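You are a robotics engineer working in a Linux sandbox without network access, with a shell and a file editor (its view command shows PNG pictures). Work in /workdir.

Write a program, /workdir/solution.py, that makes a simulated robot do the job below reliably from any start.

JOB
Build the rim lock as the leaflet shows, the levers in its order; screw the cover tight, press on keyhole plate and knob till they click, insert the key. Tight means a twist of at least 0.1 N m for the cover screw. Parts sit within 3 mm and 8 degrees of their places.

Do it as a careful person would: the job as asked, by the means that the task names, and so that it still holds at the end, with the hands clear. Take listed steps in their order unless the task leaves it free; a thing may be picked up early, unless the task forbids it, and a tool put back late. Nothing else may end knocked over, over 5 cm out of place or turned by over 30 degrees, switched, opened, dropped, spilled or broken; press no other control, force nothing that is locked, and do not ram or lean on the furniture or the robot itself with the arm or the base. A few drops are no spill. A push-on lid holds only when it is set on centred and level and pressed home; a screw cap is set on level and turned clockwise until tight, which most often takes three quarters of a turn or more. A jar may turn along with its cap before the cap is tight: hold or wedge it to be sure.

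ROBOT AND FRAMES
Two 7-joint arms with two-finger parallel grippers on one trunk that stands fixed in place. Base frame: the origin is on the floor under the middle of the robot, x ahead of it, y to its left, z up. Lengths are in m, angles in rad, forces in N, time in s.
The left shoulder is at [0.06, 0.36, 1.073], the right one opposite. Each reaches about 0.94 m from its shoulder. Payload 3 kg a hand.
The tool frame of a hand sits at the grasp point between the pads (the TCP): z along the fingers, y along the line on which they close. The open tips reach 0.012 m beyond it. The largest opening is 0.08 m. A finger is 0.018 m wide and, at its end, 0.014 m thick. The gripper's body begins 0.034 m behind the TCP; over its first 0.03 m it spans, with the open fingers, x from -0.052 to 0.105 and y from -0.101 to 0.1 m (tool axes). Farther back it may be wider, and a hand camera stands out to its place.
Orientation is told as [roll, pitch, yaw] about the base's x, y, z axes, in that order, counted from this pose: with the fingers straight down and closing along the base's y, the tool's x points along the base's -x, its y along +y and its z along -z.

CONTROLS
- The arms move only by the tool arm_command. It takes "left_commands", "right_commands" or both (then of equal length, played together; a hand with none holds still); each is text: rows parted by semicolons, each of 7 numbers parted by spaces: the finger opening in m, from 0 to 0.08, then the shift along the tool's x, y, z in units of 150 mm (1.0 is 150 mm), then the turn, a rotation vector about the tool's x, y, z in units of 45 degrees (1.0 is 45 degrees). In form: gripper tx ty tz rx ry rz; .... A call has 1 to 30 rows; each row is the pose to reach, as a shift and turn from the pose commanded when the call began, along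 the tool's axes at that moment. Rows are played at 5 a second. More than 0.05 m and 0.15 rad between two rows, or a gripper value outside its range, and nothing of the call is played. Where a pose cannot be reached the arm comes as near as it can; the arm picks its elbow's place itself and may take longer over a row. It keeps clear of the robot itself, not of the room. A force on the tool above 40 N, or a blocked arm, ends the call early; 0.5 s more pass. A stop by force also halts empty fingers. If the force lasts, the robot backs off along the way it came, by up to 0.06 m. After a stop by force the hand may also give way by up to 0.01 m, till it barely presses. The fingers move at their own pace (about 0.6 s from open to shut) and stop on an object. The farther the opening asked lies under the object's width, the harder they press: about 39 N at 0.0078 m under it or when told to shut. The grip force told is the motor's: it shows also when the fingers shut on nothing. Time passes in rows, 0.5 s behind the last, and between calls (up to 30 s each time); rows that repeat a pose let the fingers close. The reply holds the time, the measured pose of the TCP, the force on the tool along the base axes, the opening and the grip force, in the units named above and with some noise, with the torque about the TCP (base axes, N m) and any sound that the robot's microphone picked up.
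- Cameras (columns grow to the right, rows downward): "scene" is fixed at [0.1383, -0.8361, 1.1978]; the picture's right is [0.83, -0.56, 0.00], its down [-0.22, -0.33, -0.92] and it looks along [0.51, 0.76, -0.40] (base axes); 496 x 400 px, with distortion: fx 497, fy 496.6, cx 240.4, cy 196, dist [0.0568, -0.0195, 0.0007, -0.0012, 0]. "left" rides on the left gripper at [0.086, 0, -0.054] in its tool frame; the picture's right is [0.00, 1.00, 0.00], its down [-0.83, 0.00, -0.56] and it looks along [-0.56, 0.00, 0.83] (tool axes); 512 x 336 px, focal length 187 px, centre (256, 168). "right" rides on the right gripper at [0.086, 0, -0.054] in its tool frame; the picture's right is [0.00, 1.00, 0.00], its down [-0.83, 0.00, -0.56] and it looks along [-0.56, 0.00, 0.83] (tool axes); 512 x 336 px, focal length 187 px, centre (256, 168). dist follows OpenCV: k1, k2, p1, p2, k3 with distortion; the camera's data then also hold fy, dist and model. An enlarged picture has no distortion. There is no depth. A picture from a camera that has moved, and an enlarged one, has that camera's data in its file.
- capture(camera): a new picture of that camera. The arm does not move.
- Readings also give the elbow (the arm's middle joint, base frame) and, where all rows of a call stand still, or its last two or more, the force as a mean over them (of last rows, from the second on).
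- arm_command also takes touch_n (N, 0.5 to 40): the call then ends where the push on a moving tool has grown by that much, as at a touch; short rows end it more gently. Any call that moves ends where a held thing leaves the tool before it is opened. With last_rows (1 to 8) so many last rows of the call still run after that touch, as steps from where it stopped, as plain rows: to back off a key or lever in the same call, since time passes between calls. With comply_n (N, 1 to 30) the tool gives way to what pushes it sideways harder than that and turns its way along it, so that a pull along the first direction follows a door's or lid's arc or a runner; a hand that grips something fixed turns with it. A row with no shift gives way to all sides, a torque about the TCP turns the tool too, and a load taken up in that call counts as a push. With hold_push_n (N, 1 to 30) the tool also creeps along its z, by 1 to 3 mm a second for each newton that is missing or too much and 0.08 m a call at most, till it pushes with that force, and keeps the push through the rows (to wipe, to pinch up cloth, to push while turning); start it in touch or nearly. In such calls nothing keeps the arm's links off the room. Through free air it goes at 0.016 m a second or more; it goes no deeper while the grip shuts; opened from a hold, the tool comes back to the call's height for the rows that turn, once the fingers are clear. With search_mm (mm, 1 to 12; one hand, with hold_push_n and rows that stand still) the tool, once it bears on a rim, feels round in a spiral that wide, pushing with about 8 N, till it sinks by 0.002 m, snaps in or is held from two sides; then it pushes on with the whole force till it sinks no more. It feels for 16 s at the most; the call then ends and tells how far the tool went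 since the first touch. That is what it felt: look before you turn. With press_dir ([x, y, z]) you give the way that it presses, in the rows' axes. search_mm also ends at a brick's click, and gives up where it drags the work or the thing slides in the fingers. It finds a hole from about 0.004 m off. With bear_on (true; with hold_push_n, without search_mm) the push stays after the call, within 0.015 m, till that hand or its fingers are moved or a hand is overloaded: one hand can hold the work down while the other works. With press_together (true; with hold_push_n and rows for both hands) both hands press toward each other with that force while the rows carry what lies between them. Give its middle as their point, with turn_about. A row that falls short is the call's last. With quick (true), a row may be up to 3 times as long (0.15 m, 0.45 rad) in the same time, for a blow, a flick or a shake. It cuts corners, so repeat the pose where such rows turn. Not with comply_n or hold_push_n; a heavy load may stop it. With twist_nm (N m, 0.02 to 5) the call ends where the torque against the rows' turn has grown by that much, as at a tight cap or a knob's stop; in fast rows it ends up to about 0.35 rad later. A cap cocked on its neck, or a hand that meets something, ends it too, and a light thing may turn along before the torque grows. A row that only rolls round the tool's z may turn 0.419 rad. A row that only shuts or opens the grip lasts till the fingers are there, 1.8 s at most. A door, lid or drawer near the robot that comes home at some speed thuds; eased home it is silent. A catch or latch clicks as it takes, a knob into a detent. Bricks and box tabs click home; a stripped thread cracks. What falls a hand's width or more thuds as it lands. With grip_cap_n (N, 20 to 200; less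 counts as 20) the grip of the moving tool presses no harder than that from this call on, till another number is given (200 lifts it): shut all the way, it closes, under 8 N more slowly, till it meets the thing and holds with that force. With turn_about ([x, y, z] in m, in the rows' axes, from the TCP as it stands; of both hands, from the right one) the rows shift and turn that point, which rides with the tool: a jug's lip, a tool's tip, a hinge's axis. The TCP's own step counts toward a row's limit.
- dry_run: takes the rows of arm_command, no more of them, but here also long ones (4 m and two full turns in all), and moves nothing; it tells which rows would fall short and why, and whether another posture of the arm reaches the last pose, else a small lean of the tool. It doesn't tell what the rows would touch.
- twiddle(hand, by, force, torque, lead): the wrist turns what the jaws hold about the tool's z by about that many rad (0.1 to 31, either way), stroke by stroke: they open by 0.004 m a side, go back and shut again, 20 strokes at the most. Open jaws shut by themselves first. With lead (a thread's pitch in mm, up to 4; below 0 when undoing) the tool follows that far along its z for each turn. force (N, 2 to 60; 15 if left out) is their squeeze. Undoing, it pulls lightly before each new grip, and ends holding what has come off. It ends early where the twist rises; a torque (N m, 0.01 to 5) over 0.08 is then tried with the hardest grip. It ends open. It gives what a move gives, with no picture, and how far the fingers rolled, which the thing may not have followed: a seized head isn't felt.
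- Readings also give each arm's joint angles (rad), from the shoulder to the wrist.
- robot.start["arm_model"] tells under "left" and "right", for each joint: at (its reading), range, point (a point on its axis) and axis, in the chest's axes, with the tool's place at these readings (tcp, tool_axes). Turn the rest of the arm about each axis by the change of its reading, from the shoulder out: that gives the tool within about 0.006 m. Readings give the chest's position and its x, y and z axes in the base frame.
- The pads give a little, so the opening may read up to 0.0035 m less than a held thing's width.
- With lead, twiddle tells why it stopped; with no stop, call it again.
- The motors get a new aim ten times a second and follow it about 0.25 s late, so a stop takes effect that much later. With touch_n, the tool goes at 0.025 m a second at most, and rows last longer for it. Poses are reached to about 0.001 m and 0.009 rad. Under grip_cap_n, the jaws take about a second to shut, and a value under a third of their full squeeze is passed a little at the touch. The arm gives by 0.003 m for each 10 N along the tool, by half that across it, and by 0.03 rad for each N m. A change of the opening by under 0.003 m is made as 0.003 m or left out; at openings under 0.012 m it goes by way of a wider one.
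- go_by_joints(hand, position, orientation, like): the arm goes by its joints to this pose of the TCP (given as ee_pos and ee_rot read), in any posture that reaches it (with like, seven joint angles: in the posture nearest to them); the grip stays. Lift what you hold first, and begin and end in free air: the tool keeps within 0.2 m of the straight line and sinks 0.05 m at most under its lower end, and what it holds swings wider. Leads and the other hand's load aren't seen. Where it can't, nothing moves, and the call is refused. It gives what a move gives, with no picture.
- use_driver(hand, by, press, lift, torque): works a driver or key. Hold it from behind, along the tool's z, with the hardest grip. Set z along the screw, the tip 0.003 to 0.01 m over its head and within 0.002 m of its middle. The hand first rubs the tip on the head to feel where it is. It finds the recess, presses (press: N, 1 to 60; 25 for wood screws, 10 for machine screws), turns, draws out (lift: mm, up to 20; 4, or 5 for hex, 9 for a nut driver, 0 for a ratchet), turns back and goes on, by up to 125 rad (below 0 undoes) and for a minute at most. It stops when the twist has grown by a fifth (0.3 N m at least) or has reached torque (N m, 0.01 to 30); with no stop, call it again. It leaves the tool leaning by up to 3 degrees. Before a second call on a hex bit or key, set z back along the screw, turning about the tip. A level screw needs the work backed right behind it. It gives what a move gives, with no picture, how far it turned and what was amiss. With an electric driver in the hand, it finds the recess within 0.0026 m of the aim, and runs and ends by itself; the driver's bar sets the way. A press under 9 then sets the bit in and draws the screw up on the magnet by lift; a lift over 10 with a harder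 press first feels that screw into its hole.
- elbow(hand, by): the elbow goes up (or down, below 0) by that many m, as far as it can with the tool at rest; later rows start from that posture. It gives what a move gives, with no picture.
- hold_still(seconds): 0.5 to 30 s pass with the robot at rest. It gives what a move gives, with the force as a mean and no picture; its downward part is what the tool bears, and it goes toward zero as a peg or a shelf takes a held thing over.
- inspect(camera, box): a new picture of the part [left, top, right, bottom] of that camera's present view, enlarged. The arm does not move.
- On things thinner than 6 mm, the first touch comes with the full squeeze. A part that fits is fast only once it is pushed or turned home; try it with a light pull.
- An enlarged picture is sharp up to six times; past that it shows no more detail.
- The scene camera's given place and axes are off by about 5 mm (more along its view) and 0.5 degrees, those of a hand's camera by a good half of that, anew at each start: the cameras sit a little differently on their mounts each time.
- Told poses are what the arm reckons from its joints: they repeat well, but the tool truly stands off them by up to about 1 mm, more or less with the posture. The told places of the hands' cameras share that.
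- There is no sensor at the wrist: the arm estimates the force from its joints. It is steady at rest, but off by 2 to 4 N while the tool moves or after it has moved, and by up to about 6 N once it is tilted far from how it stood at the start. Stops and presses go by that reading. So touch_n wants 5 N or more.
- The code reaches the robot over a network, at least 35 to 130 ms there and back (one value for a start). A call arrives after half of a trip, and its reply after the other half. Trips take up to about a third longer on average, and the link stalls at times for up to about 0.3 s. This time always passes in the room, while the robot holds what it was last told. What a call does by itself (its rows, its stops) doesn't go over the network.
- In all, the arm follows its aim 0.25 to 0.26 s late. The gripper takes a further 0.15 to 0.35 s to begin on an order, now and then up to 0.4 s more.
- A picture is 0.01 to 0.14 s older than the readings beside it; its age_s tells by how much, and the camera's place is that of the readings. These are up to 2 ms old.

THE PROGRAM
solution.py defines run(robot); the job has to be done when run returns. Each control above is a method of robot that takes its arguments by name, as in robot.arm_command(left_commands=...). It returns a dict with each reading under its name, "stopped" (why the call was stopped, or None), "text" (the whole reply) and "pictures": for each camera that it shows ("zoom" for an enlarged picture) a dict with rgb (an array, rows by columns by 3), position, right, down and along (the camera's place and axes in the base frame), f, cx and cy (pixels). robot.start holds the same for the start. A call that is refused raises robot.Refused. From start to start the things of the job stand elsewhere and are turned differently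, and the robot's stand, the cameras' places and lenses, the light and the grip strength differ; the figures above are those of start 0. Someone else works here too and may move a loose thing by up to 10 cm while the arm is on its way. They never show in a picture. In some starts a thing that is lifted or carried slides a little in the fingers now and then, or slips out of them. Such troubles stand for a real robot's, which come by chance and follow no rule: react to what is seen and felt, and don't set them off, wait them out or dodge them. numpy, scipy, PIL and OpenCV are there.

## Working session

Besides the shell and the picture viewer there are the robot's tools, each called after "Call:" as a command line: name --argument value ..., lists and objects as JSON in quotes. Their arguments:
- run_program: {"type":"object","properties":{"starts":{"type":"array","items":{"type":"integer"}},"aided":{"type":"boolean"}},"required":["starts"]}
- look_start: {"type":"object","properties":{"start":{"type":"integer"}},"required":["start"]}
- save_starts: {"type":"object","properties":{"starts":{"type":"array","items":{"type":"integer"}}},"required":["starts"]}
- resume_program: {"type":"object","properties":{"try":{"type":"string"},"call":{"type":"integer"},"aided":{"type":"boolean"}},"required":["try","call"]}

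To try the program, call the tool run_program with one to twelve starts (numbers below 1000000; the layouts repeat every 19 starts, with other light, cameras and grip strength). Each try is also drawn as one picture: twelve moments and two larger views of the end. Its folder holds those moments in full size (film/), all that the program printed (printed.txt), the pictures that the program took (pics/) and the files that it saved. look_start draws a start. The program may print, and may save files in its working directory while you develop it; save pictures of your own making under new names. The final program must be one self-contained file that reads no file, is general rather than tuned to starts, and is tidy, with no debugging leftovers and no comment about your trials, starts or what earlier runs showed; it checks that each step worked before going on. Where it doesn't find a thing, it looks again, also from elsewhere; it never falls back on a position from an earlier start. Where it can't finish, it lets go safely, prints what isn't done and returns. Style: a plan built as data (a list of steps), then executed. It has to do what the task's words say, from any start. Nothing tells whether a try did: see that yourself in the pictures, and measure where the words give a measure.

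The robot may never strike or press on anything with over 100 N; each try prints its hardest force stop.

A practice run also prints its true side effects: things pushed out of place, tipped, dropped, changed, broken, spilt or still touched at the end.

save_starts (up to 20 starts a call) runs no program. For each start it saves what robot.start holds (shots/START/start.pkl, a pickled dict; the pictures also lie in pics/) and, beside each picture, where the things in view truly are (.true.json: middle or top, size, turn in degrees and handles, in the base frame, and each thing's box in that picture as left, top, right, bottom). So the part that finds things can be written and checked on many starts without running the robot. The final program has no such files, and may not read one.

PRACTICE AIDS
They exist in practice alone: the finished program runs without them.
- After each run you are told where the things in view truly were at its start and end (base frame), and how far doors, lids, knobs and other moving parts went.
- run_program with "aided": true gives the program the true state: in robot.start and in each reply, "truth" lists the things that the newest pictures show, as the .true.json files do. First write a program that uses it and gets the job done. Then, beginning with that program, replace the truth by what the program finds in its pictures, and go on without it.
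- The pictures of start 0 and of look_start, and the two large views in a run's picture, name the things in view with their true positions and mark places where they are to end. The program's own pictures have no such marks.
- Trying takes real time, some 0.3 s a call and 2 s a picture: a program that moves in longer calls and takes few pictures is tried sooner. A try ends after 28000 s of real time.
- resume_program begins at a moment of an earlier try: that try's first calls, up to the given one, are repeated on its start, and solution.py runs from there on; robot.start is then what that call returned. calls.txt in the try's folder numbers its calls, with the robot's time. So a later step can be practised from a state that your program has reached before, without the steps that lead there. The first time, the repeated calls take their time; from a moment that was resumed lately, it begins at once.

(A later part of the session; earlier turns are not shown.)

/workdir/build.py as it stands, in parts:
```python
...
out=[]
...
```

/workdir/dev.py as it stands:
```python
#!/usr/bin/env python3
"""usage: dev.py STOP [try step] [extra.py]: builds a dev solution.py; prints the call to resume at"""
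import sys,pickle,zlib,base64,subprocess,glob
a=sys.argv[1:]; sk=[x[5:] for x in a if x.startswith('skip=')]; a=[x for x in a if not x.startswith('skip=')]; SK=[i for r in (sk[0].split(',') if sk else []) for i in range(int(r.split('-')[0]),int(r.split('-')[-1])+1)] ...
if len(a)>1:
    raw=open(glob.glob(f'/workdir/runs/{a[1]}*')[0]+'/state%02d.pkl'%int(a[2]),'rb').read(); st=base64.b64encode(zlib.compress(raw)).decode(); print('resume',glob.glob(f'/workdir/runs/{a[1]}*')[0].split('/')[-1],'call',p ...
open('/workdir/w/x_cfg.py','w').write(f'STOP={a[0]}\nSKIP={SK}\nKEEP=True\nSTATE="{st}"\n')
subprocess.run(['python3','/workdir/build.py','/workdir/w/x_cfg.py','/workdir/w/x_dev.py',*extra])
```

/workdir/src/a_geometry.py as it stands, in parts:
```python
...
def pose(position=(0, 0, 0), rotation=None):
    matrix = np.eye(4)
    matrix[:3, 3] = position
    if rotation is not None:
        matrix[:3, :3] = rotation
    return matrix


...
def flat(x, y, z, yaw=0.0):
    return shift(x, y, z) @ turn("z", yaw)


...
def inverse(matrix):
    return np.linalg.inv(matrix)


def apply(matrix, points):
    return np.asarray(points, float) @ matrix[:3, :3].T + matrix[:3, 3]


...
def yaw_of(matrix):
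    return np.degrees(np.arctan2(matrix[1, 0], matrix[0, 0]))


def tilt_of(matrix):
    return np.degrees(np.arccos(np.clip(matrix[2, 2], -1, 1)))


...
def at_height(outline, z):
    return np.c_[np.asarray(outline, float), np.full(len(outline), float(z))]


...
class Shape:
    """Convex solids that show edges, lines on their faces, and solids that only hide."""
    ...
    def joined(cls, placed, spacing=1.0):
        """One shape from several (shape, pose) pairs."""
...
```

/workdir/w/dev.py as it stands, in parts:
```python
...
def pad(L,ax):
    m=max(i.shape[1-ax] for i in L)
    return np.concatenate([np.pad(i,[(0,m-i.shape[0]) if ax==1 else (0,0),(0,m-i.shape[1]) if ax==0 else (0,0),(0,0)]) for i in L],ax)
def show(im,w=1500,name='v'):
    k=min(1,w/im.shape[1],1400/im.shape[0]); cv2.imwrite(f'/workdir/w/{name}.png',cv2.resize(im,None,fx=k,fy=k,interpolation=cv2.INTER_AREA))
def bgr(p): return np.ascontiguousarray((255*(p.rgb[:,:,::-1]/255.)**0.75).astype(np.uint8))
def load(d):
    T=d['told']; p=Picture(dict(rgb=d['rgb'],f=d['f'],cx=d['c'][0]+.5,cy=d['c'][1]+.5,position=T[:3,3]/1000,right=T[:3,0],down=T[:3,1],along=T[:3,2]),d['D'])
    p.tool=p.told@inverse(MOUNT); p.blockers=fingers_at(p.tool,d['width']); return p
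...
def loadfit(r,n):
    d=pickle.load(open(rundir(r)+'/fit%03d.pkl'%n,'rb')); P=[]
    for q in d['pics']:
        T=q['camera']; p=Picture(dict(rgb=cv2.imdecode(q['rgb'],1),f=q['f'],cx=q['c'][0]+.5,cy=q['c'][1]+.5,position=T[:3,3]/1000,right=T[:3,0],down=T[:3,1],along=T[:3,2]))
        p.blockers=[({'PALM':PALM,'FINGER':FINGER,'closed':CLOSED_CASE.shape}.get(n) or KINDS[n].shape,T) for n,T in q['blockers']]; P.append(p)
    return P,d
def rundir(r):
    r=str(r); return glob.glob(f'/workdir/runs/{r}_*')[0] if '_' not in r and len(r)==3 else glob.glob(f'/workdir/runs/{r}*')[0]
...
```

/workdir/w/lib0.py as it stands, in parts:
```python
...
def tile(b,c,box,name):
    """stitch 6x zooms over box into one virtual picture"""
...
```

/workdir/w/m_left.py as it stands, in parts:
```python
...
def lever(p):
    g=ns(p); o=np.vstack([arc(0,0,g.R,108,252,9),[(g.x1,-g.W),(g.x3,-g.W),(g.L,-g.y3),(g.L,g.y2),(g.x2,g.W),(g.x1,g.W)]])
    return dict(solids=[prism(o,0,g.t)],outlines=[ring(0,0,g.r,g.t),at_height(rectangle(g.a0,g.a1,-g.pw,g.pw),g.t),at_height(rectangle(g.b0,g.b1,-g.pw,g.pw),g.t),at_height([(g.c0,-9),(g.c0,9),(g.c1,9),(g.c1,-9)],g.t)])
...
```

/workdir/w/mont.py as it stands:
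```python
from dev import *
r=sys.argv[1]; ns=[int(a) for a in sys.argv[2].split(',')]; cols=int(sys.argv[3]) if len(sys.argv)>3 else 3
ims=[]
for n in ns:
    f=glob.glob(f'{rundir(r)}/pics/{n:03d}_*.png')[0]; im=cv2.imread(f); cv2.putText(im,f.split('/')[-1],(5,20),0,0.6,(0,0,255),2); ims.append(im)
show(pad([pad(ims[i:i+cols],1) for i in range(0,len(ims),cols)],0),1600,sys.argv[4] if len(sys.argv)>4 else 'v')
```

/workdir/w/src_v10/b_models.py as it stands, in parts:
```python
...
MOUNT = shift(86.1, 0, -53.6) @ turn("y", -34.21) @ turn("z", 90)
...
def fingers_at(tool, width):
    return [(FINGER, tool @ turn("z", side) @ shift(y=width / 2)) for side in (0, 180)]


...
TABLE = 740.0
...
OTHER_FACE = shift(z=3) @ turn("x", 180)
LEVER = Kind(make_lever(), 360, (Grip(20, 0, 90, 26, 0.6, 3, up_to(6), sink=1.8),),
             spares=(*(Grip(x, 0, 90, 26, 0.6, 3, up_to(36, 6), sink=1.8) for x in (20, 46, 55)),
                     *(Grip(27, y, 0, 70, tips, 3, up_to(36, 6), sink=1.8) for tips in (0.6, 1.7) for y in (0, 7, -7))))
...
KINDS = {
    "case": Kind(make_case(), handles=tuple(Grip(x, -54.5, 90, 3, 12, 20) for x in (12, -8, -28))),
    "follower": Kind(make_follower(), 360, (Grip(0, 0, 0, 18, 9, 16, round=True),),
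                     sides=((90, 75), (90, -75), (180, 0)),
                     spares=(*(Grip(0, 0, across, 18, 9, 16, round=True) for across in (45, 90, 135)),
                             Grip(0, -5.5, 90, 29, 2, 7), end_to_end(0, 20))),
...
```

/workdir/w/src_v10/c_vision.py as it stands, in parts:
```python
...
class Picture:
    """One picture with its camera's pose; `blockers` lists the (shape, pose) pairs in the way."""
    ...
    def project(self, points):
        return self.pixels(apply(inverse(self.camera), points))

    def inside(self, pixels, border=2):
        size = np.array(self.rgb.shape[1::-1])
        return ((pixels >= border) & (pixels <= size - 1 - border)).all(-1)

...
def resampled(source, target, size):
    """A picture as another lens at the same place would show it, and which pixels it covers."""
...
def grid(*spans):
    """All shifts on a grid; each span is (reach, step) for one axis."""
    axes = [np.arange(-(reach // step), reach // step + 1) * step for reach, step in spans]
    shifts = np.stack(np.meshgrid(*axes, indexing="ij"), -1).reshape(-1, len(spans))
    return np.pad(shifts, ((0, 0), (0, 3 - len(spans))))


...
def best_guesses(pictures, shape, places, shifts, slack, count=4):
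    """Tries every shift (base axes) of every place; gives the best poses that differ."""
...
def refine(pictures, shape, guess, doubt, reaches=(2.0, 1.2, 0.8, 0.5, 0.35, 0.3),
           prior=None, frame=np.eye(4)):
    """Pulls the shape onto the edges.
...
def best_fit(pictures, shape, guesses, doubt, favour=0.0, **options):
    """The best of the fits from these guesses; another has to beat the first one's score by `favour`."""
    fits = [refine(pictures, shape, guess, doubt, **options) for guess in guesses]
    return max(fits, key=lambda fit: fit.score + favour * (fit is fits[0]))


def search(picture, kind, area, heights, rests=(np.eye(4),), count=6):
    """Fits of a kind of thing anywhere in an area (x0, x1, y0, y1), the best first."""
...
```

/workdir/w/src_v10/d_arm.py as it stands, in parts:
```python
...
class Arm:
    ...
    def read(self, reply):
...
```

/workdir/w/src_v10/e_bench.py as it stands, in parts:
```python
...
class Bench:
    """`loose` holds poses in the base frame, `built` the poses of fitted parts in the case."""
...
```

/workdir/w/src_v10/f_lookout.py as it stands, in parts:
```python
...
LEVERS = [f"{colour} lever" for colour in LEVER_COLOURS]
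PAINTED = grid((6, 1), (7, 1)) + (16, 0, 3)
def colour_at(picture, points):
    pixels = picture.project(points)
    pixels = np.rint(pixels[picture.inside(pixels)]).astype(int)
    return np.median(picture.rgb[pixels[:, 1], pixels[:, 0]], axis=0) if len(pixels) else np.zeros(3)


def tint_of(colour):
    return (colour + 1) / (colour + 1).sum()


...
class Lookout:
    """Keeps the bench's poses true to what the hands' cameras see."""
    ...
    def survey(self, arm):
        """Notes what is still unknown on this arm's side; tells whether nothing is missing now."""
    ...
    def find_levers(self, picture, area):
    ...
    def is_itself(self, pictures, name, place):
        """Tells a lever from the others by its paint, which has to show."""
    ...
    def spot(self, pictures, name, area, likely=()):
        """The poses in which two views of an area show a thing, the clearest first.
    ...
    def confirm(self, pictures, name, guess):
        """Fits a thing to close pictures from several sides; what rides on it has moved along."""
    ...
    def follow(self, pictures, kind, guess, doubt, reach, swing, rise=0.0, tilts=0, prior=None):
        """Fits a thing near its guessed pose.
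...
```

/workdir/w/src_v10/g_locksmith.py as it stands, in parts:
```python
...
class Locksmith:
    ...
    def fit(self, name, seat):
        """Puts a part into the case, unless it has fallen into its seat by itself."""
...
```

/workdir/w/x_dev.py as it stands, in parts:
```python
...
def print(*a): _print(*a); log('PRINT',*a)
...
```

View /workdir/w/v2.png

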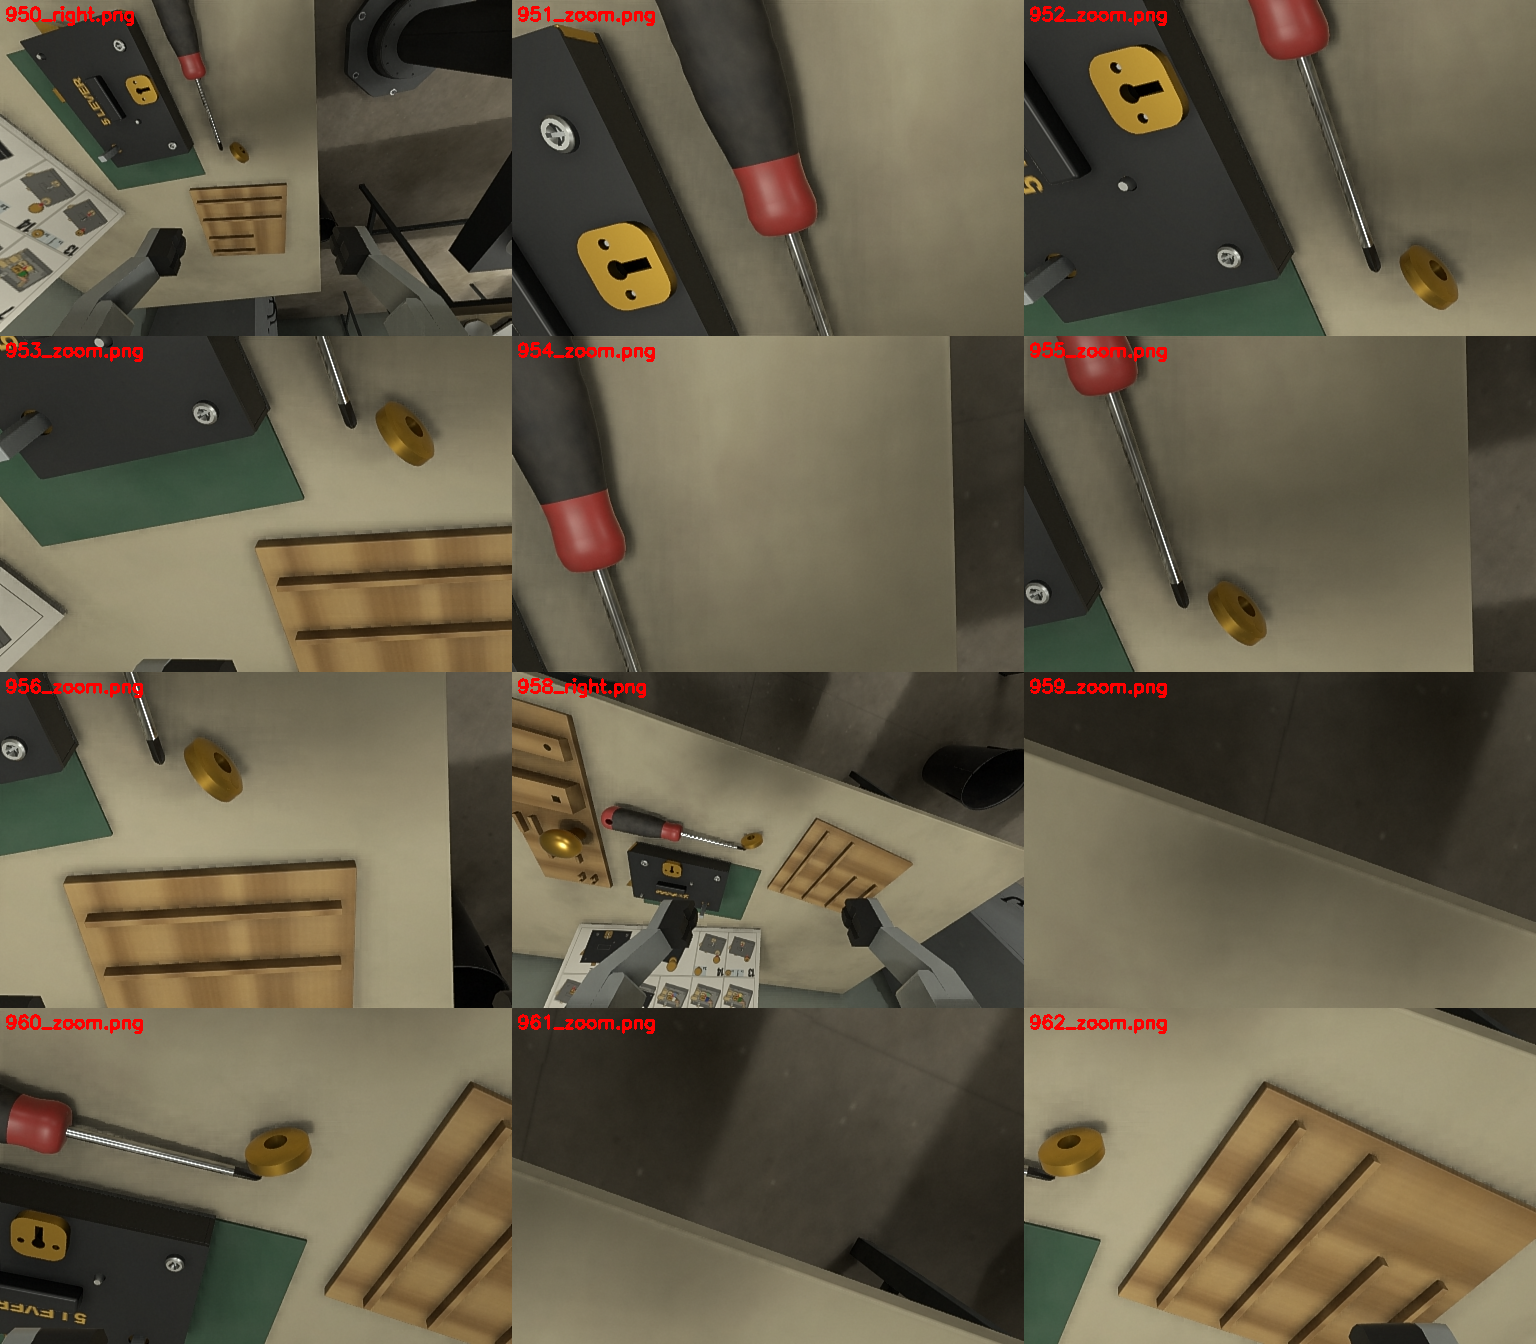

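```bash
cd /workdir/w; cat > off.py <<'E'
from dev import *
import os
def raw(r,n):
    f=glob.glob(f'{rundir(r)}/pics/{n:03d}_*.png')
    if not f: return None
    f=f[0]; d=json.load(open(f[:-3]+'json')); d['rgb']=cv2.imread(f)[:,:,::-1].copy(); d['kind']=f.split('_')[-1][:-4]; return d
def mk(d,C=np.eye(4),width=80):
    p=Picture(d,C); p.tool=p.told@inverse(MOUNT); p.blockers=fingers_at(p.tool,width); return p
def calib(r,n):
    pics=[]
    for k,side in zip((n,n+1),(0,180)):
        p=mk(raw(r,k)); p.camera,p.blockers=MOUNT,[]; pics.append(p)
    pair=Shape.joined(fingers_at(np.eye(4),80.1))
    g=best_guesses(pics,pair,[np.eye(4)],grid((9,1),(9,1),(9,1)),0.7)
    f=best_fit(pics,pair,g,[5,5,5,.4,.4,.4]); assert f.share>0.65,f.share
    return inverse(MOUNT)@inverse(f.pose)@MOUNT
def pano(r,n,C,zoom=3):
    data=raw(r,n); tiles=[]
    while (t:=raw(r,n+1+len(tiles))) is not None and t['kind']=='zoom' and np.allclose(t['position'],data['position'],atol=1e-3): tiles.append(t)
    cs=np.array([[data['cx']-t['cx']*data['f']/t['f'],data['cy']-t['cy']*data['f']/t['f']] for t in tiles])
    corner=np.floor(cs.min(0)); size=np.ceil(cs.max(0)+np.array([512,336])/zoom-corner)
    whole=dict(data,f=zoom*data['f'],cx=zoom*(data['cx']-corner[0]),cy=zoom*(data['cy']-corner[1])); ext=tuple(int(v) for v in zoom*size)
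    bl=resampled(data,whole,ext)[0]; rgb=bl.copy()
    for t in tiles:
        piece,cov=resampled(t,whole,ext); rgb[cov]=np.median((bl[cov]+1)/(piece[cov]+1),axis=0)*piece[cov]
    return mk(dict(whole,rgb=np.clip(rgb,0,255).astype(np.uint8)),C)
def listing(r): return [(int(os.path.basename(f).split('_')[0]),os.path.basename(f).split('_')[1][:-4]) for f in sorted(glob.glob(rundir(r)+'/pics/*.png'),key=lambda f:int(os.path.basename(f).split('_')[0]))]
def first(r):
    L=listing(r); out={}
    for side in ('left','right'):
        n=next(k for k,kind in L if kind==side and k>2); out[side]=(calib(r,n-2),n)
    return out
E
cat > t_cast.py <<'E'
from off import *
from multiprocessing import Pool
def one(s):
    r=f'045_start{s}'; F=first(r); o=f'{s}'
    pickle.dump(F,open(f'/workdir/w/cal{s}.pkl','wb'))
    for side in F:
        p=pano(r,F[side][1],F[side][0]); a=Lookout.SIDES[side][0]
        pts=grid((200,10),((a[3]-a[2])/2,10))+((a[0]+a[1])/2,(a[2]+a[3])/2,TABLE)
        px=p.project(pts); px=np.rint(px[p.inside(px)]).astype(int); c=p.rgb[px[:,1],px[:,0]].astype(float)+1
        t=c/c.sum(1,keepdims=True)
        o+=f' {side} med {colour_at(p,pts)} tint {np.round(tint_of(colour_at(p,pts))*100,1)} medtint {np.round(np.median(t,0)*100,1)}'
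    return o
if __name__=='__main__':
    with Pool(2) as p:
        for s in p.imap(one,range(100,112)): print(s,flush=True)
E
time python3 t_cast.py
```

```text
multiprocessing.pool.RemoteTraceback: 
"""
Traceback (most recent call last):
  File "/workdir/w/t_cast.py", line 4, in one
    r=f'045_start{s}'; F=first(r); o=f'{s}'
                         ~~~~~^^^
  File "/workdir/w/off.py", line 31, in first
    n=next(k for k,kind in L if kind==side and k>2); out[side]=(calib(r,n-2),n)
                                                                ~~~~~^^^^^^^
  File "/workdir/w/off.py", line 12, in calib
    p=mk(raw(r,k)); p.camera,p.blockers=MOUNT,[]; pics.append(p)
  File "/workdir/w/off.py", line 8, in mk
    p=Picture(d,C); p.tool=p.told@inverse(MOUNT); p.blockers=fingers_at(p.tool,width); return p
  File "/workdir/src/c_vision.py", line 15, in __init__
    self.rgb, self.focal = data["rgb"], float(data["f"])
                           ~~~~^^^^^^^
TypeError: 'NoneType' object is not subscriptable
"""

The above exception was the direct cause of the following exception:

Traceback (most recent call last):
  File "/workdir/w/t_cast.py", line 15, in <module>
    for s in p.imap(one,range(100,112)): print(s,flush=True)
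             ~~~~~~^^^^^^^^^^^^^^^^^^^^
TypeError: 'NoneType' object is not subscriptable

real	0m0.834s
user	0m1.211s
sys	0m0.083s
```

```bash
cd /workdir/w; python3 -c "
from off import *
print(listing('045_start106')[:50])"; head -n 30 ../runs/045_start106/calls.txt | tr '\n' ';'
```

```text
[(0, 'scene'), (0, 'left'), (0, 'right'), (4, 'zoom'), (5, 'zoom'), (8, 'left'), (9, 'zoom'), (10, 'zoom'), (11, 'zoom'), (12, 'zoom'), (13, 'zoom'), (14, 'zoom'), (17, 'zoom'), (18, 'zoom'), (20, 'right'), (21, 'zoom'), (22, 'zoom'), (23, 'zoom'), (24, 'zoom'), (25, 'zoom'), (26, 'zoom'), (30, 'right'), (31, 'zoom'), (32, 'zoom'), (33, 'zoom'), (34, 'zoom'), (43, 'zoom'), (56, 'zoom'), (72, 'zoom'), (89, 'zoom'), (99, 'zoom'), (100, 'zoom'), (101, 'zoom'), (102, 'zoom'), (109, 'zoom'), (110, 'zoom'), (111, 'zoom'), (112, 'zoom'), (119, 'zoom'), (134, 'zoom'), (144, 'zoom'), (145, 'zoom'), (146, 'zoom'), (147, 'zoom'), (153, 'zoom'), (154, 'zoom'), (155, 'zoom'), (156, 'zoom'), (163, 'zoom'), (164, 'zoom')]
1 1.4 s arm_command;2 2.9 s arm_command;3 3.9 s arm_command;4 4.2 s inspect;5 4.2 s inspect;6 5.5 s arm_command;7 5.5 s capture;8 5.6 s inspect;9 5.7 s inspect;10 5.8 s inspect;11 5.9 s inspect;12 6.0 s inspect;13 6.0 s inspect;14 12.5 s arm_command;15 12.6 s inspect;16 12.6 s inspect;17 13.9 s arm_command;18 13.9 s capture;19 14.0 s inspect;20 14.1 s inspect;21 14.2 s inspect;22 14.3 s inspect;23 14.4 s inspect;24 14.4 s inspect;25 20.5 s arm_command;26 22.4 s arm_command;27 22.4 s capture;28 22.5 s inspect;29 22.6 s inspect;30 22.7 s inspect;
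```

```bash
cd /workdir/w; python3 - <<'E'
s=open('off.py').read()
s=s.replace("out[side]=(calib(r,n-2),n)","out[side]=(calib(r,[k for k,kind in L if kind=='zoom' and k<n][-2]),n)")
open('off.py','w').write(s)
E
time python3 t_cast.py
```

```text
100 left med [155. 152. 128.] tint [35.6 34.9 29.5] medtint [35.2 34.8 30. ] right med [136. 132. 110.] tint [36.  34.9 29.1] medtint [35.5 34.8 29.7]
101 left med [138. 143. 125.] tint [34.  35.2 30.8] medtint [33.7 35.2 31. ] right med [128. 126. 103.] tint [35.8 35.3 28.9] medtint [35.4 35.1 29.5]
102 left med [137. 126. 100.] tint [37.7 34.7 27.6] medtint [37.4 34.6 28. ] right med [139. 120.  93.] tint [39.4 34.1 26.5] medtint [38.9 34.1 26.9]
103 left med [242. 225. 193.] tint [36.7 34.1 29.3] medtint [36.1 34.2 29.7] right med [230. 213. 181.] tint [36.8 34.1 29. ] medtint [35.9 34.2 29.6]
multiprocessing.pool.RemoteTraceback: 
"""
Traceback (most recent call last):
  File "/workdir/w/t_cast.py", line 4, in one
    r=f'045_start{s}'; F=first(r); o=f'{s}'
                         ~~~~~^^^
  File "/workdir/w/off.py", line 31, in first
    n=next(k for k,kind in L if kind==side and k>2); out[side]=(calib(r,[k for k,kind in L if kind=='zoom' and k<n][-2]),n)
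                                                                ~~~~~^^^^^^^^^^^^^^^^^^^^^^^^^^^^^^^^^^^^^^^^^^^^^^^^^^^
  File "/workdir/w/off.py", line 12, in calib
    p=mk(raw(r,k)); p.camera,p.blockers=MOUNT,[]; pics.append(p)
  File "/workdir/w/off.py", line 8, in mk
    p=Picture(d,C); p.tool=p.told@inverse(MOUNT); p.blockers=fingers_at(p.tool,width); return p
  File "/workdir/src/c_vision.py", line 15, in __init__
    self.rgb, self.focal = data["rgb"], float(data["f"])
                           ~~~~^^^^^^^
TypeError: 'NoneType' object is not subscriptable
"""

The above exception was the direct cause of the following exception:

Traceback (most recent call last):
  File "/workdir/w/t_cast.py", line 15, in <module>
    for s in p.imap(one,range(100,112)): print(s,flush=True)
             ~~~~~~^^^^^^^^^^^^^^^^^^^^
TypeError: 'NoneType' object is not subscriptable

real	0m2.784s
user	0m4.885s
sys	0m0.328s
```

```bash
cd /workdir/w; python3 - <<'E'
s=open('off.py').read()
s=s.replace("def calib(r,n):","def calib(r,ns):").replace("zip((n,n+1),(0,180))","zip(ns,(0,180))").replace("k<n][-2])","k<n][-2:])")
s=s.replace("""    while (t:=raw(r,n+1+len(tiles))) is not None and t['kind']=='zoom' and np.allclose(t['position'],data['position'],atol=1e-3): tiles.append(t)
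""","""    for k,kind in listing(r):
        if k<=n: continue
        t=raw(r,k)
        if kind!='zoom' or not np.allclose(t['position'],data['position'],atol=1e-3): break
        tiles.append(t)
""")
open('off.py','w').write(s)
E
time python3 t_cast.py
```

```text
100 left med [155. 152. 128.] tint [35.6 34.9 29.5] medtint [35.2 34.8 30. ] right med [136. 132. 110.] tint [36.  34.9 29.1] medtint [35.5 34.8 29.7]
101 left med [138. 143. 125.] tint [34.  35.2 30.8] medtint [33.7 35.2 31. ] right med [128. 126. 103.] tint [35.8 35.3 28.9] medtint [35.4 35.1 29.5]
102 left med [137. 126. 100.] tint [37.7 34.7 27.6] medtint [37.4 34.6 28. ] right med [139. 120.  93.] tint [39.4 34.1 26.5] medtint [38.9 34.1 26.9]
103 left med [242. 225. 193.] tint [36.7 34.1 29.3] medtint [36.1 34.2 29.7] right med [230. 213. 181.] tint [36.8 34.1 29. ] medtint [35.9 34.2 29.6]
104 left med [133. 137. 119.] tint [34.2 35.2 30.6] medtint [33.7 35.1 31.2] right med [173. 160. 131.] tint [37.3 34.5 28.3] medtint [36.8 34.5 28.6]
105 left med [123. 113.  92.] tint [37.5 34.4 28.1] medtint [37.1 34.5 28.4] right med [128. 120.  95.] tint [37.3 35.  27.7] medtint [37.  34.9 28. ]
106 left med [169. 164. 139.] tint [35.8 34.7 29.5] medtint [35.6 34.8 29.6] right med [185. 143. 107.] tint [42.5 32.9 24.7] medtint [41.8 33.  25.1]
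107 left med [111.  99.  79.] tint [38.4 34.2 27.4] medtint [38.2 34.2 27.6] right med [114. 104.  86.] tint [37.5 34.2 28.3] medtint [37.2 34.1 28.7]
108 left med [162. 161. 133.] tint [35.5 35.3 29.2] medtint [35.2 35.3 29.5] right med [148. 141. 118.] tint [36.3 34.6 29. ] medtint [35.9 34.6 29.5]
109 left med [131. 125. 105.] tint [36.3 34.6 29.1] medtint [35.8 34.4 29.6] right med [125. 121. 103.] tint [35.8 34.7 29.5] medtint [35.3 34.5 30.1]
110 left med [135. 127. 105.] tint [36.8 34.6 28.6] medtint [36.3 34.5 29.1] right med [156. 143. 119.] tint [37.3 34.2 28.5] medtint [36.8 34.2 29. ]
111 left med [189. 182. 149.] tint [36.3 35.  28.7] medtint [36.1 35.  28.9] right med [182. 172. 141.] tint [36.7 34.7 28.5] medtint [36.3 34.8 28.9]
real	0m6.785s
user	0m12.441s
sys	0m0.668s
```

```bash
cd /workdir/w; cat t_flip.py | head -40; cat > t_notch.py <<'E'
from off import *
F=pickle.load(open('cal106.pkl','rb'))
def fitlev(P,area,h=(TABLE,)):
    f=search(P[0],LEVER,area,h,count=3)[0]
    return refine(P,LEVER.shape,f.pose,[3,3,3,1,1,3])
def rect(p,O,k=8):
    xs,ys=np.meshgrid(np.arange(-10,66,1/k),np.arange(17,-17,-1/k)); px=p.project(apply(O,np.stack([xs,ys,3+0*xs],-1).reshape(-1,3))).reshape(*xs.shape,2).astype(np.float32)
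    im=cv2.remap(bgr(p),px[...,0],px[...,1],cv2.INTER_LINEAR)
    for x in (25,32,39): cv2.line(im,(int((x+10)*k),0),(int((x+10)*k),20),(255,0,0))
    for y in (-13,-10,13): cv2.line(im,(0,int((17-y)*k)),(im.shape[1],int((17-y)*k)),(255,0,0))
    return im
ims=[]
for ns,side in (((649,651),'right'),((625,627),'right'),((697,699),'left')):
    P=[mk(raw('045_start106',n),F[side][0]) for n in ns]
    f=fitlev(P,(620,740,0,120)); print(ns,f.share,apply(f.pose,LEVER.shape.middle),[refine(P,LEVER.shape,g,[1,1,.5,.5,.5,1],(.8,.5,.35,.3)).share for g in (f.pose,f.pose@OTHER_FACE)])
    ims.append(pad([rect(p,f.pose) for p in P],1))
show(pad(ims,0))
E
python3 t_notch.py
```

```text
from dev import *
import re
OVER=shift(z=3)@turn('x',180)
rows=[]
for r in ['041_start69','041_start65','041_start64','041_start70','041_start79','041_start81','040_start62','040_start63']:
    for l in open(rundir(r)+'/log.txt'):
        m=re.match(r'  fit(\d+) (check|confirm|in_hand) lever',l)
        if not m: continue
        P,d=loadfit(r,int(m.group(1))); T=d['pose']
        f=[refine(P,LEVER.shape,g,[1,1,.5,.5,.5,1],reaches=(0.8,0.5,0.35,0.3)) for g in (T,T@OVER)]
        rows.append((m.group(2),f[1].share-f[0].share,r,m.group(1),f[0].share,f[1].share))
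for k in('check','confirm','in_hand'):
    R=sorted((x for x in rows if x[0]==k),key=lambda x:-x[1]); print(k,len(R),'median %.3f'%np.median([x[1] for x in R]))
    for x in R[:5]: print('  %.3f %s %s %.2f %.2f'%x[1:])
(649, 651) 0.7651515151515151 [681.56  59.96 741.5 ] [np.float64(0.7613636363636364), np.float64(0.6404320987654321)]
(625, 627) 0.7474747474747475 [681.51  59.67 741.84] [np.float64(0.75), np.float64(0.6203703703703703)]
(697, 699) 0.6330645161290323 [679.36  60.99 739.55] [np.float64(0.6505376344086021), np.float64(0.679465776293823)]
```

View /workdir/w/v.png

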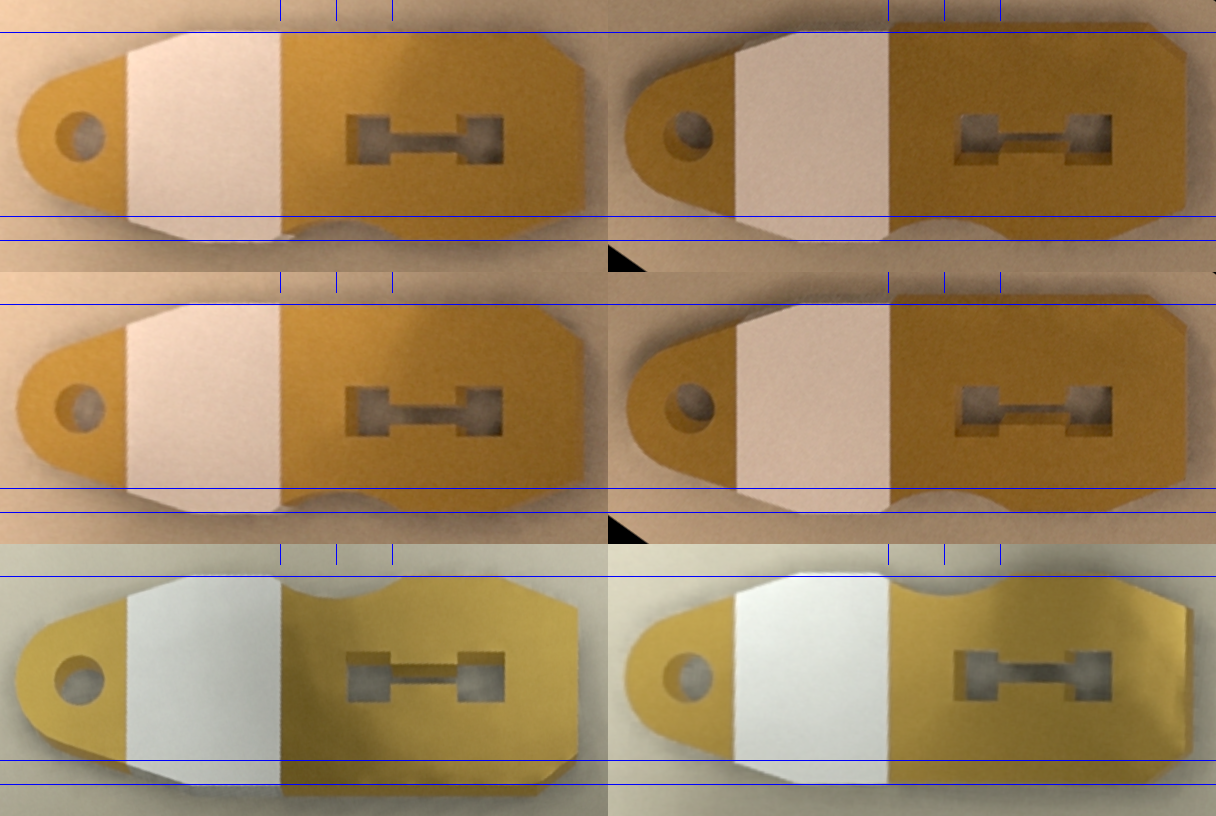

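```bash
cd /workdir/w; cat > t_106.py <<'E'
from off import *
r='045_start106'; F=pickle.load(open('cal106.pkl','rb'))
L=listing(r); print([x for x in L if x[0]>520 and x[1]!='zoom'])
b=Bench(); lk=Lookout(b,())
pl=pano(r,F['left'][1],F['left'][0]); lk.find_levers(pl,Lookout.SIDES['left'][0])
for n in LEVERS[:4]: del b.loose[n]
name='white lever'
for caps,ns in (((611,619),(625,627)),((635,641),(649,651))):
    P=[pano(r,n,F['right'][0]) for n in caps]
    for place in lk.spot(P,name,(540,900,-150,250))[:3]:
        print('spot',apply(place,LEVER.shape.middle),yaw_of(place),tilt_of(place))
        Q=[mk(raw(r,n),F['right'][0]) for n in ns]
        f=lk.confirm(Q,name,place); print(' confirm',f.share,apply(f.pose,LEVER.shape.middle),yaw_of(f.pose),tilt_of(f.pose),lk.is_itself(Q,name,f.pose),[refine(Q,LEVER.shape,g,[1,1,.5,.5,.5,1],(.8,.5,.35,.3)).share for g in (f.pose,f.pose@OTHER_FACE)])
E
time python3 t_106.py
```

```text
[(535, 'left'), (543, 'left'), (559, 'left'), (568, 'left'), (586, 'left'), (594, 'left'), (611, 'right'), (619, 'right'), (635, 'right'), (641, 'right'), (682, 'left'), (688, 'left')]
spot [681.23  60.53 741.5 ] -165.21449258000223 8.537736462515939e-07
 confirm 0.7550505050505051 [681.49  59.67 741.5 ] -164.91149179125478 0.0 True [np.float64(0.7297979797979798), np.float64(0.6141975308641975)]
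spot [681.34  60.67 741.5 ] -164.78110301948422 0.0
 confirm 0.7613636363636364 [681.57  59.97 741.5 ] -164.9615908071097 8.537736462515939e-07 True [np.float64(0.7613636363636364), np.float64(0.6450617283950617)]
real	0m19.501s
user	0m19.779s
sys	0m0.235s
```

```bash
cd /workdir/w; cat > t_106b.py <<'E'
from off import *
r='045_start106'; F=pickle.load(open('cal106.pkl','rb'))
L=listing(r); print([x[0] for x in L if 500<x[0]<612])
b=Bench(); lk=Lookout(b,())
pl=pano(r,F['left'][1],F['left'][0]); lk.find_levers(pl,Lookout.SIDES['left'][0]); print(lk.tints)
name='white lever'
O=flat(681.5,59.9,741.5,-165)@pose(-LEVER.shape.middle)
for n,side in ((607,'right'),(625,'right'),(627,'right'),(632,'right'),(649,'right'),(651,'right'),(656,'left')):
    Q=[mk(raw(r,n),F[side][0],38)]
    f=lk.follow(Q,LEVER,O,[3,3,.6,.4,.4,4],6,6); print(n,f.share,lk.is_itself(Q,name,f.pose),tint_of(colour_at(Q[0],apply(f.pose,PAINTED))))
E
time python3 t_106b.py; python3 mont.py 045_start106 520,531,532,535,543,548,550,555,575,577,582,602 4 v1
```

```text
[502, 508, 509, 510, 511, 512, 513, 514, 516, 517, 518, 519, 520, 521, 522, 524, 526, 530, 535, 536, 537, 538, 539, 540, 541, 543, 544, 545, 546, 547, 549, 551, 555, 559, 560, 561, 562, 563, 564, 565, 568, 569, 570, 571, 572, 573, 574, 576, 578, 582, 586, 587, 588, 589, 590, 591, 592, 594, 595, 596, 597, 598, 601, 603, 607, 611]
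{'green lever': array([0.26, 0.45, 0.29]), 'blue lever': array([0.16, 0.27, 0.57]), 'red lever': array([0.52, 0.25, 0.23]), 'white lever': array([0.33, 0.34, 0.33]), 'yellow lever': array([0.48, 0.42, 0.1 ])}
607 0.8267045454545454 False [0.4  0.33 0.27]
625 0.7341772151898734 True [0.39 0.33 0.28]
627 0.7984886649874056 False [0.4  0.33 0.27]
632 0.8323863636363636 False [0.4  0.33 0.27]
649 0.7367088607594937 True [0.39 0.33 0.28]
651 0.7858942065491183 False [0.4  0.33 0.28]
656 0.8210227272727273 True [0.33 0.34 0.32]
real	0m3.269s
user	0m3.644s
sys	0m0.135s
Traceback (most recent call last):
  File "/workdir/w/mont.py", line 5, in <module>
    f=glob.glob(f'{rundir(r)}/pics/{n:03d}_*.png')[0]; im=cv2.imread(f); cv2.putText(im,f.split('/')[-1],(5,20),0,0.6,(0,0,255),2); ims.append(im)
      ~~~~~~~~~~~~~~~~~~~~~~~~~~~~~~~~~~~~~~~~~~~~^^^
IndexError: list index out of range
```

```bash
cd /workdir/w; grep -n "def loop" -A12 ../src/a_geometry.py; grep -n "^class Shape" -A48 ../src/a_geometry.py; ls ../runs | tail -n 18 | tr '\n' ' '; grep -n "confirm lever" ../runs/044*/log.txt | head
```

```text
145:def loop(points, facing=(0.0, 0.0, 1.0)):
146-    """A closed line on a face: its points, and the way the face looks at each."""
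147-    points = np.vstack([points, points[0]])
148-    return points, np.tile(facing, (len(points), 1))
149-
150-
151-def opening(outline, z0, z1):
152-    """The two rims of a hole through a plate."""
153-    return [loop(at_height(outline, z1)), loop(at_height(outline, z0), (0.0, 0.0, -1.0))]
154-
155-
156-class Shape:
157-    """Convex solids that show edges, lines on their faces, and solids that only hide."""
156:class Shape:
157-    """Convex solids that show edges, lines on their faces, and solids that only hide."""
158-
159-    CREASE = np.cos(np.radians(50))
160-
161-    def __init__(self, solids=(), lines=(), blanks=(), spacing=1.0):
162-        self.makings, self.volumes = (solids, lines, blanks), [*solids, *blanks]
163-        self.planes, self.bounds = [], []
164-        edges, offset = [], 0
165-        for index, corners in enumerate(self.volumes):
166-            hull = ConvexHull(corners)
167-            self.planes.append(np.unique(hull.equations.round(5), axis=0))
168-            middle = (corners.min(0) + corners.max(0)) / 2
169-            self.bounds.append((middle, np.linalg.norm(corners - middle, axis=1).max()))
170-            if index < len(solids):
171-                edges += self._hull_edges(hull, offset)
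172-                offset += len(corners)
173-        for points, facing in lines:
174-            edges += [(offset + i, offset + i + 1, facing[i], facing[i], True)
175-                      for i in range(len(points) - 1)]
176-            offset += len(points)
177-        corners = np.vstack([*solids, *(points for points, _ in lines), *blanks])
178-        self.middle = (corners.min(0) + corners.max(0)) / 2
179-        self.radius = np.linalg.norm(corners - self.middle, axis=1).max()
180-        self.corners = corners[ConvexHull(corners).vertices]
181-        self._sample(corners, edges, spacing)
182-
183-    @classmethod
184-    def joined(cls, placed, spacing=1.0):
185-        """One shape from several (shape, pose) pairs."""
186-        solids, lines, blanks = [], [], []
187-        for shape, place in placed:
188-            solids += [apply(place, solid) for solid in shape.makings[0]]
189-            lines += [(apply(place, points), facing @ place[:3, :3].T) for points, facing in shape.makings[1]]
190-            blanks += [apply(place, blank) for blank in shape.makings[2]]
191-        return cls(solids, lines, blanks, spacing)
192-
193-    def _hull_edges(self, hull, offset):
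194-        edges = []
195-        for face, (triangle, neighbours) in enumerate(zip(hull.simplices, hull.neighbors)):
196-            for k, other in enumerate(neighbours):
197-                left, right = hull.equations[face, :3], hull.equations[other, :3]
198-                if face < other and left @ right < 0.9995:
199-                    edges.append((offset + triangle[k - 1], offset + triangle[k - 2],
200-                                  left, right, left @ right < self.CREASE))
201-        return edges
202-
203-    def _sample(self, corners, edges, spacing):
204-        rows = []
041_start81 041_start82 042_start71 043_start71 044_start72 044_start73 045_start100 045_start101 045_start102 045_start103 045_start104 045_start105 045_start106 045_start107 045_start108 045_start109 045_start110 045_start111 ../runs/044_start72/log.txt:139:  fit73 confirm lever p=[688.67  39.42 740.4 ] yaw -135.8 tilt 0.9 share 0.51 n 403 d0=[ 0.57 -0.33 -0.12] [-0.32 -1.25  0.18]
../runs/044_start72/log.txt:251:  fit141 confirm lever p=[689.91  40.46 740.51] yaw -134.9 tilt 0.6 share 0.59 n 466 d0=[ 0.54 -0.36  0.31] [-0.58 -0.71  0.15]
../runs/044_start73/log.txt:170:  fit103 confirm lever p=[600.16 184.44 755.79] yaw -83.4 tilt 0.7 share 0.61 n 464 d0=[ 0.38 -0.43 -4.37] [-3.9  -0.48 -0.02]
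../runs/044_start73/log.txt:257:  fit175 confirm lever p=[598.66 184.37 756.45] yaw -83.0 tilt 0.6 share 0.63 n 485 d0=[ 0.19 -0.1  -3.67] [ 1.99 -0.66  0.2 ]
```

```bash
cd /workdir; diff -rq src w/src_v10; cmp solution.py w/solution_v10.py; cat w/ed.py; grep -n "confirm lever\|TRUE.*lever\|PRINT" runs/044*/log.txt | cut -c1-170 | head -40
```

```text
def sub(f,*pairs):
    f='/workdir/src/'+f; s=open(f).read()
    for a,b in pairs:
        assert s.count(a)==1,(f,s.count(a),a)
        s=s.replace(a,b)
    open(f,'w').write(s)
def between(f,a,b,new):
    f='/workdir/src/'+f; s=open(f).read(); i=s.index(a); j=s.index(b,i) if b else len(s); open(f,'w').write(s[:i]+new+s[j:])
runs/044_start72/log.txt:5:    TRUE red lever [676. 154. 757.] -87.0 0
runs/044_start72/log.txt:6:    TRUE yellow lever [730. 261. 757.] -87.0 0
runs/044_start72/log.txt:7:    TRUE green lever [619. 151. 757.] -87.0 0
runs/044_start72/log.txt:8:    TRUE blue lever [672. 258. 757.] -87.0 0
runs/044_start72/log.txt:9:    TRUE white lever [734. 157. 757.] -87.0 0
runs/044_start72/log.txt:36:    TRUE green lever [602.  56. 904.] -37.0 53
runs/044_start72/log.txt:38:    TRUE green lever [596. -12. 911.] 0.0 90
runs/044_start72/log.txt:49:    TRUE green lever [591. -50. 908.] 87.0 125
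runs/044_start72/log.txt:51:    TRUE green lever [670.   4. 906.] -174.0 164
runs/044_start72/log.txt:53:    TRUE green lever [671.  22. 845.] -135.0 180
runs/044_start72/log.txt:55:    TRUE green lever [671.  22. 756.] -135.0 180
runs/044_start72/log.txt:57:    TRUE green lever [671.  22. 748.] -135.0 180
runs/044_start72/log.txt:59:    TRUE green lever [671.  22. 741.] -136.0 180
runs/044_start72/log.txt:62:PRINT the green lever lay upside down and has been turned over
runs/044_start72/log.txt:139:  fit73 confirm lever p=[688.67  39.42 740.4 ] yaw -135.8 tilt 0.9 share 0.51 n 403 d0=[ 0.57 -0.33 -0.12] [-0.32 -1.25  0.18]
runs/044_start72/log.txt:140:PRINT upside down {'green lever': np.True_} real 185
runs/044_start72/log.txt:151:    TRUE green lever [630.   7. 903.] -74.0 139
runs/044_start72/log.txt:153:    TRUE green lever [595. -12. 910.] -1.0 90
runs/044_start72/log.txt:165:    TRUE green lever [592. -52. 908.] 87.0 55
runs/044_start72/log.txt:167:    TRUE green lever [671.   5. 907.] -175.0 16
runs/044_start72/log.txt:169:    TRUE green lever [672.  23. 847.] -135.0 1
runs/044_start72/log.txt:171:    TRUE green lever [672.  23. 757.] -135.0 1
runs/044_start72/log.txt:173:    TRUE green lever [672.  23. 749.] -135.0 1
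runs/044_start72/log.txt:175:    TRUE green lever [672.  22. 741.] -135.0 0
runs/044_start72/log.txt:178:PRINT the green lever lay upside down and has been turned over
runs/044_start72/log.txt:251:  fit141 confirm lever p=[689.91  40.46 740.51] yaw -134.9 tilt 0.6 share 0.59 n 466 d0=[ 0.54 -0.36  0.31] [-0.58 -0.71  0.15]
runs/044_start72/log.txt:252:PRINT upside down {'green lever': np.False_} real 328
runs/044_start73/log.txt:5:    TRUE red lever [664. 162. 757.] -83.0 0
runs/044_start73/log.txt:6:    TRUE yellow lever [710. 272. 757.] -83.0 0
runs/044_start73/log.txt:7:    TRUE green lever [606. 156. 757.] -83.0 0
runs/044_start73/log.txt:8:    TRUE blue lever [652. 266. 757.] -83.0 0
runs/044_start73/log.txt:9:    TRUE white lever [722. 169. 757.] -83.0 0
runs/044_start73/log.txt:37:    TRUE green lever [597.  53. 905.] -34.0 55
runs/044_start73/log.txt:39:    TRUE green lever [598. -11. 910.] 0.0 90
runs/044_start73/log.txt:50:    TRUE green lever [602. 113. 905.] -61.0 155
runs/044_start73/log.txt:52:    TRUE green lever [604. 157. 845.] -84.0 180
runs/044_start73/log.txt:54:    TRUE green lever [604. 158. 769.] -84.0 180
runs/044_start73/log.txt:56:    TRUE green lever [605. 158. 764.] -84.0 179
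runs/044_start73/log.txt:59:    TRUE green lever [604. 158. 757.] -84.0 180
runs/044_start73/log.txt:62:PRINT the green lever lay upside down and has been turned over
```

```bash
cd /workdir/w; cat > t_flip2.py <<'E'
from off import *
import re
UP=(0,0,1.0)
def mkshape():
    lines=[]
    for z,f in ((3,1.0),(0,-1.0)):
        for seg in ([(27,13),(37,13)],[(54,-12.1),(61,-8.95)],[(54.5,13),(57,13),(61,9.8)]):
            lines.append((at_height(seg,z),np.tile((0,0,f),(len(seg),1))))
    return Shape(lines=lines,spacing=0.5)
M=mkshape()
def score(P,T):
    T=refine(P,LEVER.shape,T,[2,2,2,2,2,2]).pose
    return [refine(P,M,g,6*[0.01],(0.6,)).share for g in (T,T@OTHER_FACE)]
rows=[]
for r in ['041_start69','041_start65','041_start64','041_start70','041_start79','041_start81','040_start62','040_start63','044_start72','044_start73']:
    for l in open(rundir(r)+'/log.txt'):
        m=re.match(r'  fit(\d+) (check|confirm) lever.*share (\S+)',l)
        if not m or float(m.group(3))<0.4: continue
        P,d=loadfit(r,int(m.group(1))); u,w=score(P,d['pose']); rows.append((m.group(2),w-u,r,m.group(1),u,w,float(m.group(3))))
for k in('check','confirm'):
    R=sorted((x for x in rows if x[0]==k),key=lambda x:-x[1]); print(k,len(R),'median %.3f'%np.median([x[1] for x in R]))
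    for x in R[:12]: print('  %.3f %s %s %.2f %.2f  share %.2f'%x[1:])
F=pickle.load(open('cal106.pkl','rb'))
for ns,side in (((649,651),'right'),((625,627),'right'),((697,699),'left')):
    P=[mk(raw('045_start106',n),F[side][0]) for n in ns]
    f=search(P[0],LEVER,(620,740,0,120),(TABLE,),count=3)[0]; print(ns,score(P,f.pose))
E
time python3 t_flip2.py
```

```text
check 82 median -0.596
  0.766 044_start73 105 0.23 1.00  share 0.76
  0.745 044_start73 104 0.26 1.00  share 0.40
  0.660 044_start72 75 0.34 1.00  share 0.72
  0.617 044_start72 74 0.36 0.98  share 0.70
  0.468 041_start69 103 0.40 0.87  share 0.76
  -0.277 041_start79 89 0.91 0.64  share 0.81
  -0.298 041_start79 57 0.89 0.60  share 0.82
  -0.298 041_start79 65 0.94 0.64  share 0.79
  -0.319 041_start69 111 0.94 0.62  share 0.81
  -0.319 041_start70 73 0.77 0.45  share 0.79
  -0.340 041_start70 64 0.81 0.47  share 0.79
  -0.340 041_start70 97 0.81 0.47  share 0.80
confirm 8 median 0.101
  0.532 041_start69 102 0.46 0.99  share 0.61
  0.383 044_start73 103 0.47 0.85  share 0.61
  0.383 044_start73 175 0.55 0.94  share 0.63
  0.340 044_start72 73 0.48 0.82  share 0.51
  -0.138 040_start62 49 0.62 0.48  share 0.61
  -0.340 044_start72 141 0.91 0.57  share 0.59
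  -0.340 041_start81 172 0.73 0.39  share 0.65
  -0.394 040_start63 45 1.00 0.61  share 0.74
(649, 651) [np.float64(0.9680851063829787), np.float64(0.4787234042553192)]
(625, 627) [np.float64(0.9893617021276596), np.float64(0.46808510638297873)]
(697, 699) [np.float64(0.5319148936170213), np.float64(0.7872340425531915)]
real	0m4.039s
user	0m4.322s
sys	0m0.108s
```

```bash
cd /workdir/w; cat > t_104.py <<'E'
from off import *
r='045_start104'; F=pickle.load(open('cal104.pkl','rb'))
L=listing(r); print([x for x in L if x[0]>280 and x[1]!='zoom'],[x[0] for x in L if x[0]>280 and x[1]=='zoom'])
class A: pass
b=Bench(); lk=Lookout(b,())
for side in F:
    a=A(); a.side=side; p=pano(r,F[side][1],F[side][0]); lk.overview=lambda *x:p; print(lk.survey(a))
print({k:(apply(v,KINDS[k].shape.middle),round(yaw_of(v))) for k,v in b.loose.items()})
pickle.dump((b.loose,lk.tints),open('b104.pkl','wb'))
E
time python3 t_104.py; grep -n "bolt\|case" ../runs/045_start104/*.txt | grep -v printed | head; ls ../runs/045_start104
```

```text
[(313, 'right'), (321, 'right'), (334, 'right'), (342, 'right'), (354, 'right'), (362, 'right'), (375, 'right'), (383, 'right'), (390, 'right'), (398, 'right'), (406, 'right'), (415, 'right')] [283, 298, 306, 307, 308, 309, 314, 315, 316, 317, 318, 319, 322, 323, 324, 325, 326, 327, 330, 332, 335, 336, 337, 338, 339, 340, 343, 344, 345, 346, 349, 351, 355, 356, 357, 358, 359, 360, 363, 364, 365, 366, 367, 368, 371, 373, 376, 377, 378, 379, 380, 381, 384, 385, 386, 387, 391, 392, 393, 394, 395, 396, 399, 400, 401, 402, 403, 404, 407, 408, 409, 410, 411, 412, 416, 417, 418, 419]
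True
True
{'tray': (array([705.93, 179.15, 747.83]), 88), 'bolt': (array([885.57, 110.57, 749.94]), -90), 'latch': (array([901.76, 299.08, 749.42]), -78), 'follower': (array([673.4 , 356.92, 749.97]), -87), 'rose': (array([654.14, 232.75, 752.52]), 0), 'green lever': (array([646.96, 128.9 , 757.52]), -92), 'blue lever': (array([708.16, 230.98, 757.5 ]), -92), 'red lever': (array([704.74, 127.11, 757.54]), -92), 'white lever': (array([762.38, 125.29, 757.53]), -92), 'yellow lever': (array([765.63, 229.04, 757.48]), -92), 'case': (array([773.9 , -50.76, 757.96]), -92), 'rack': (array([ 731.08, -251.46,  754.93]), -90), 'cover': (array([ 747.84, -465.31,  746.61]), -55), 'screwdriver': (array([612.86, -54.49, 752.57]), 17), 'mat': (array([773.9 , -50.76, 741.46]), -92), 'knob': (array([ 751.01, -221.58,  769.88]), -90), 'link': (array([ 804.83, -251.89,  757.93]), -90), 'keyhole plate': (array([ 750.83, -285.58,  758.94]), -90), 'snib': (array([ 848.85, -282.15,  757.92]), -90), 'spring': (array([ 848.98, -226.15,  758.92]), -90), 'spindle': (array([ 683.05, -214.77,  772.94]), -90), 'key': (array([ 684.83, -287.18,  785.89]), -90), 'first screw': (array([ 622.62, -286.82,  756.45]), -90), 'second screw': (array([ 623.04, -214.82,  756.44]), -90)}
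calls.txt
film
film.png
pics
printed.txt
solution.py
real	0m10.801s
user	0m11.162s
sys	0m0.152s
```

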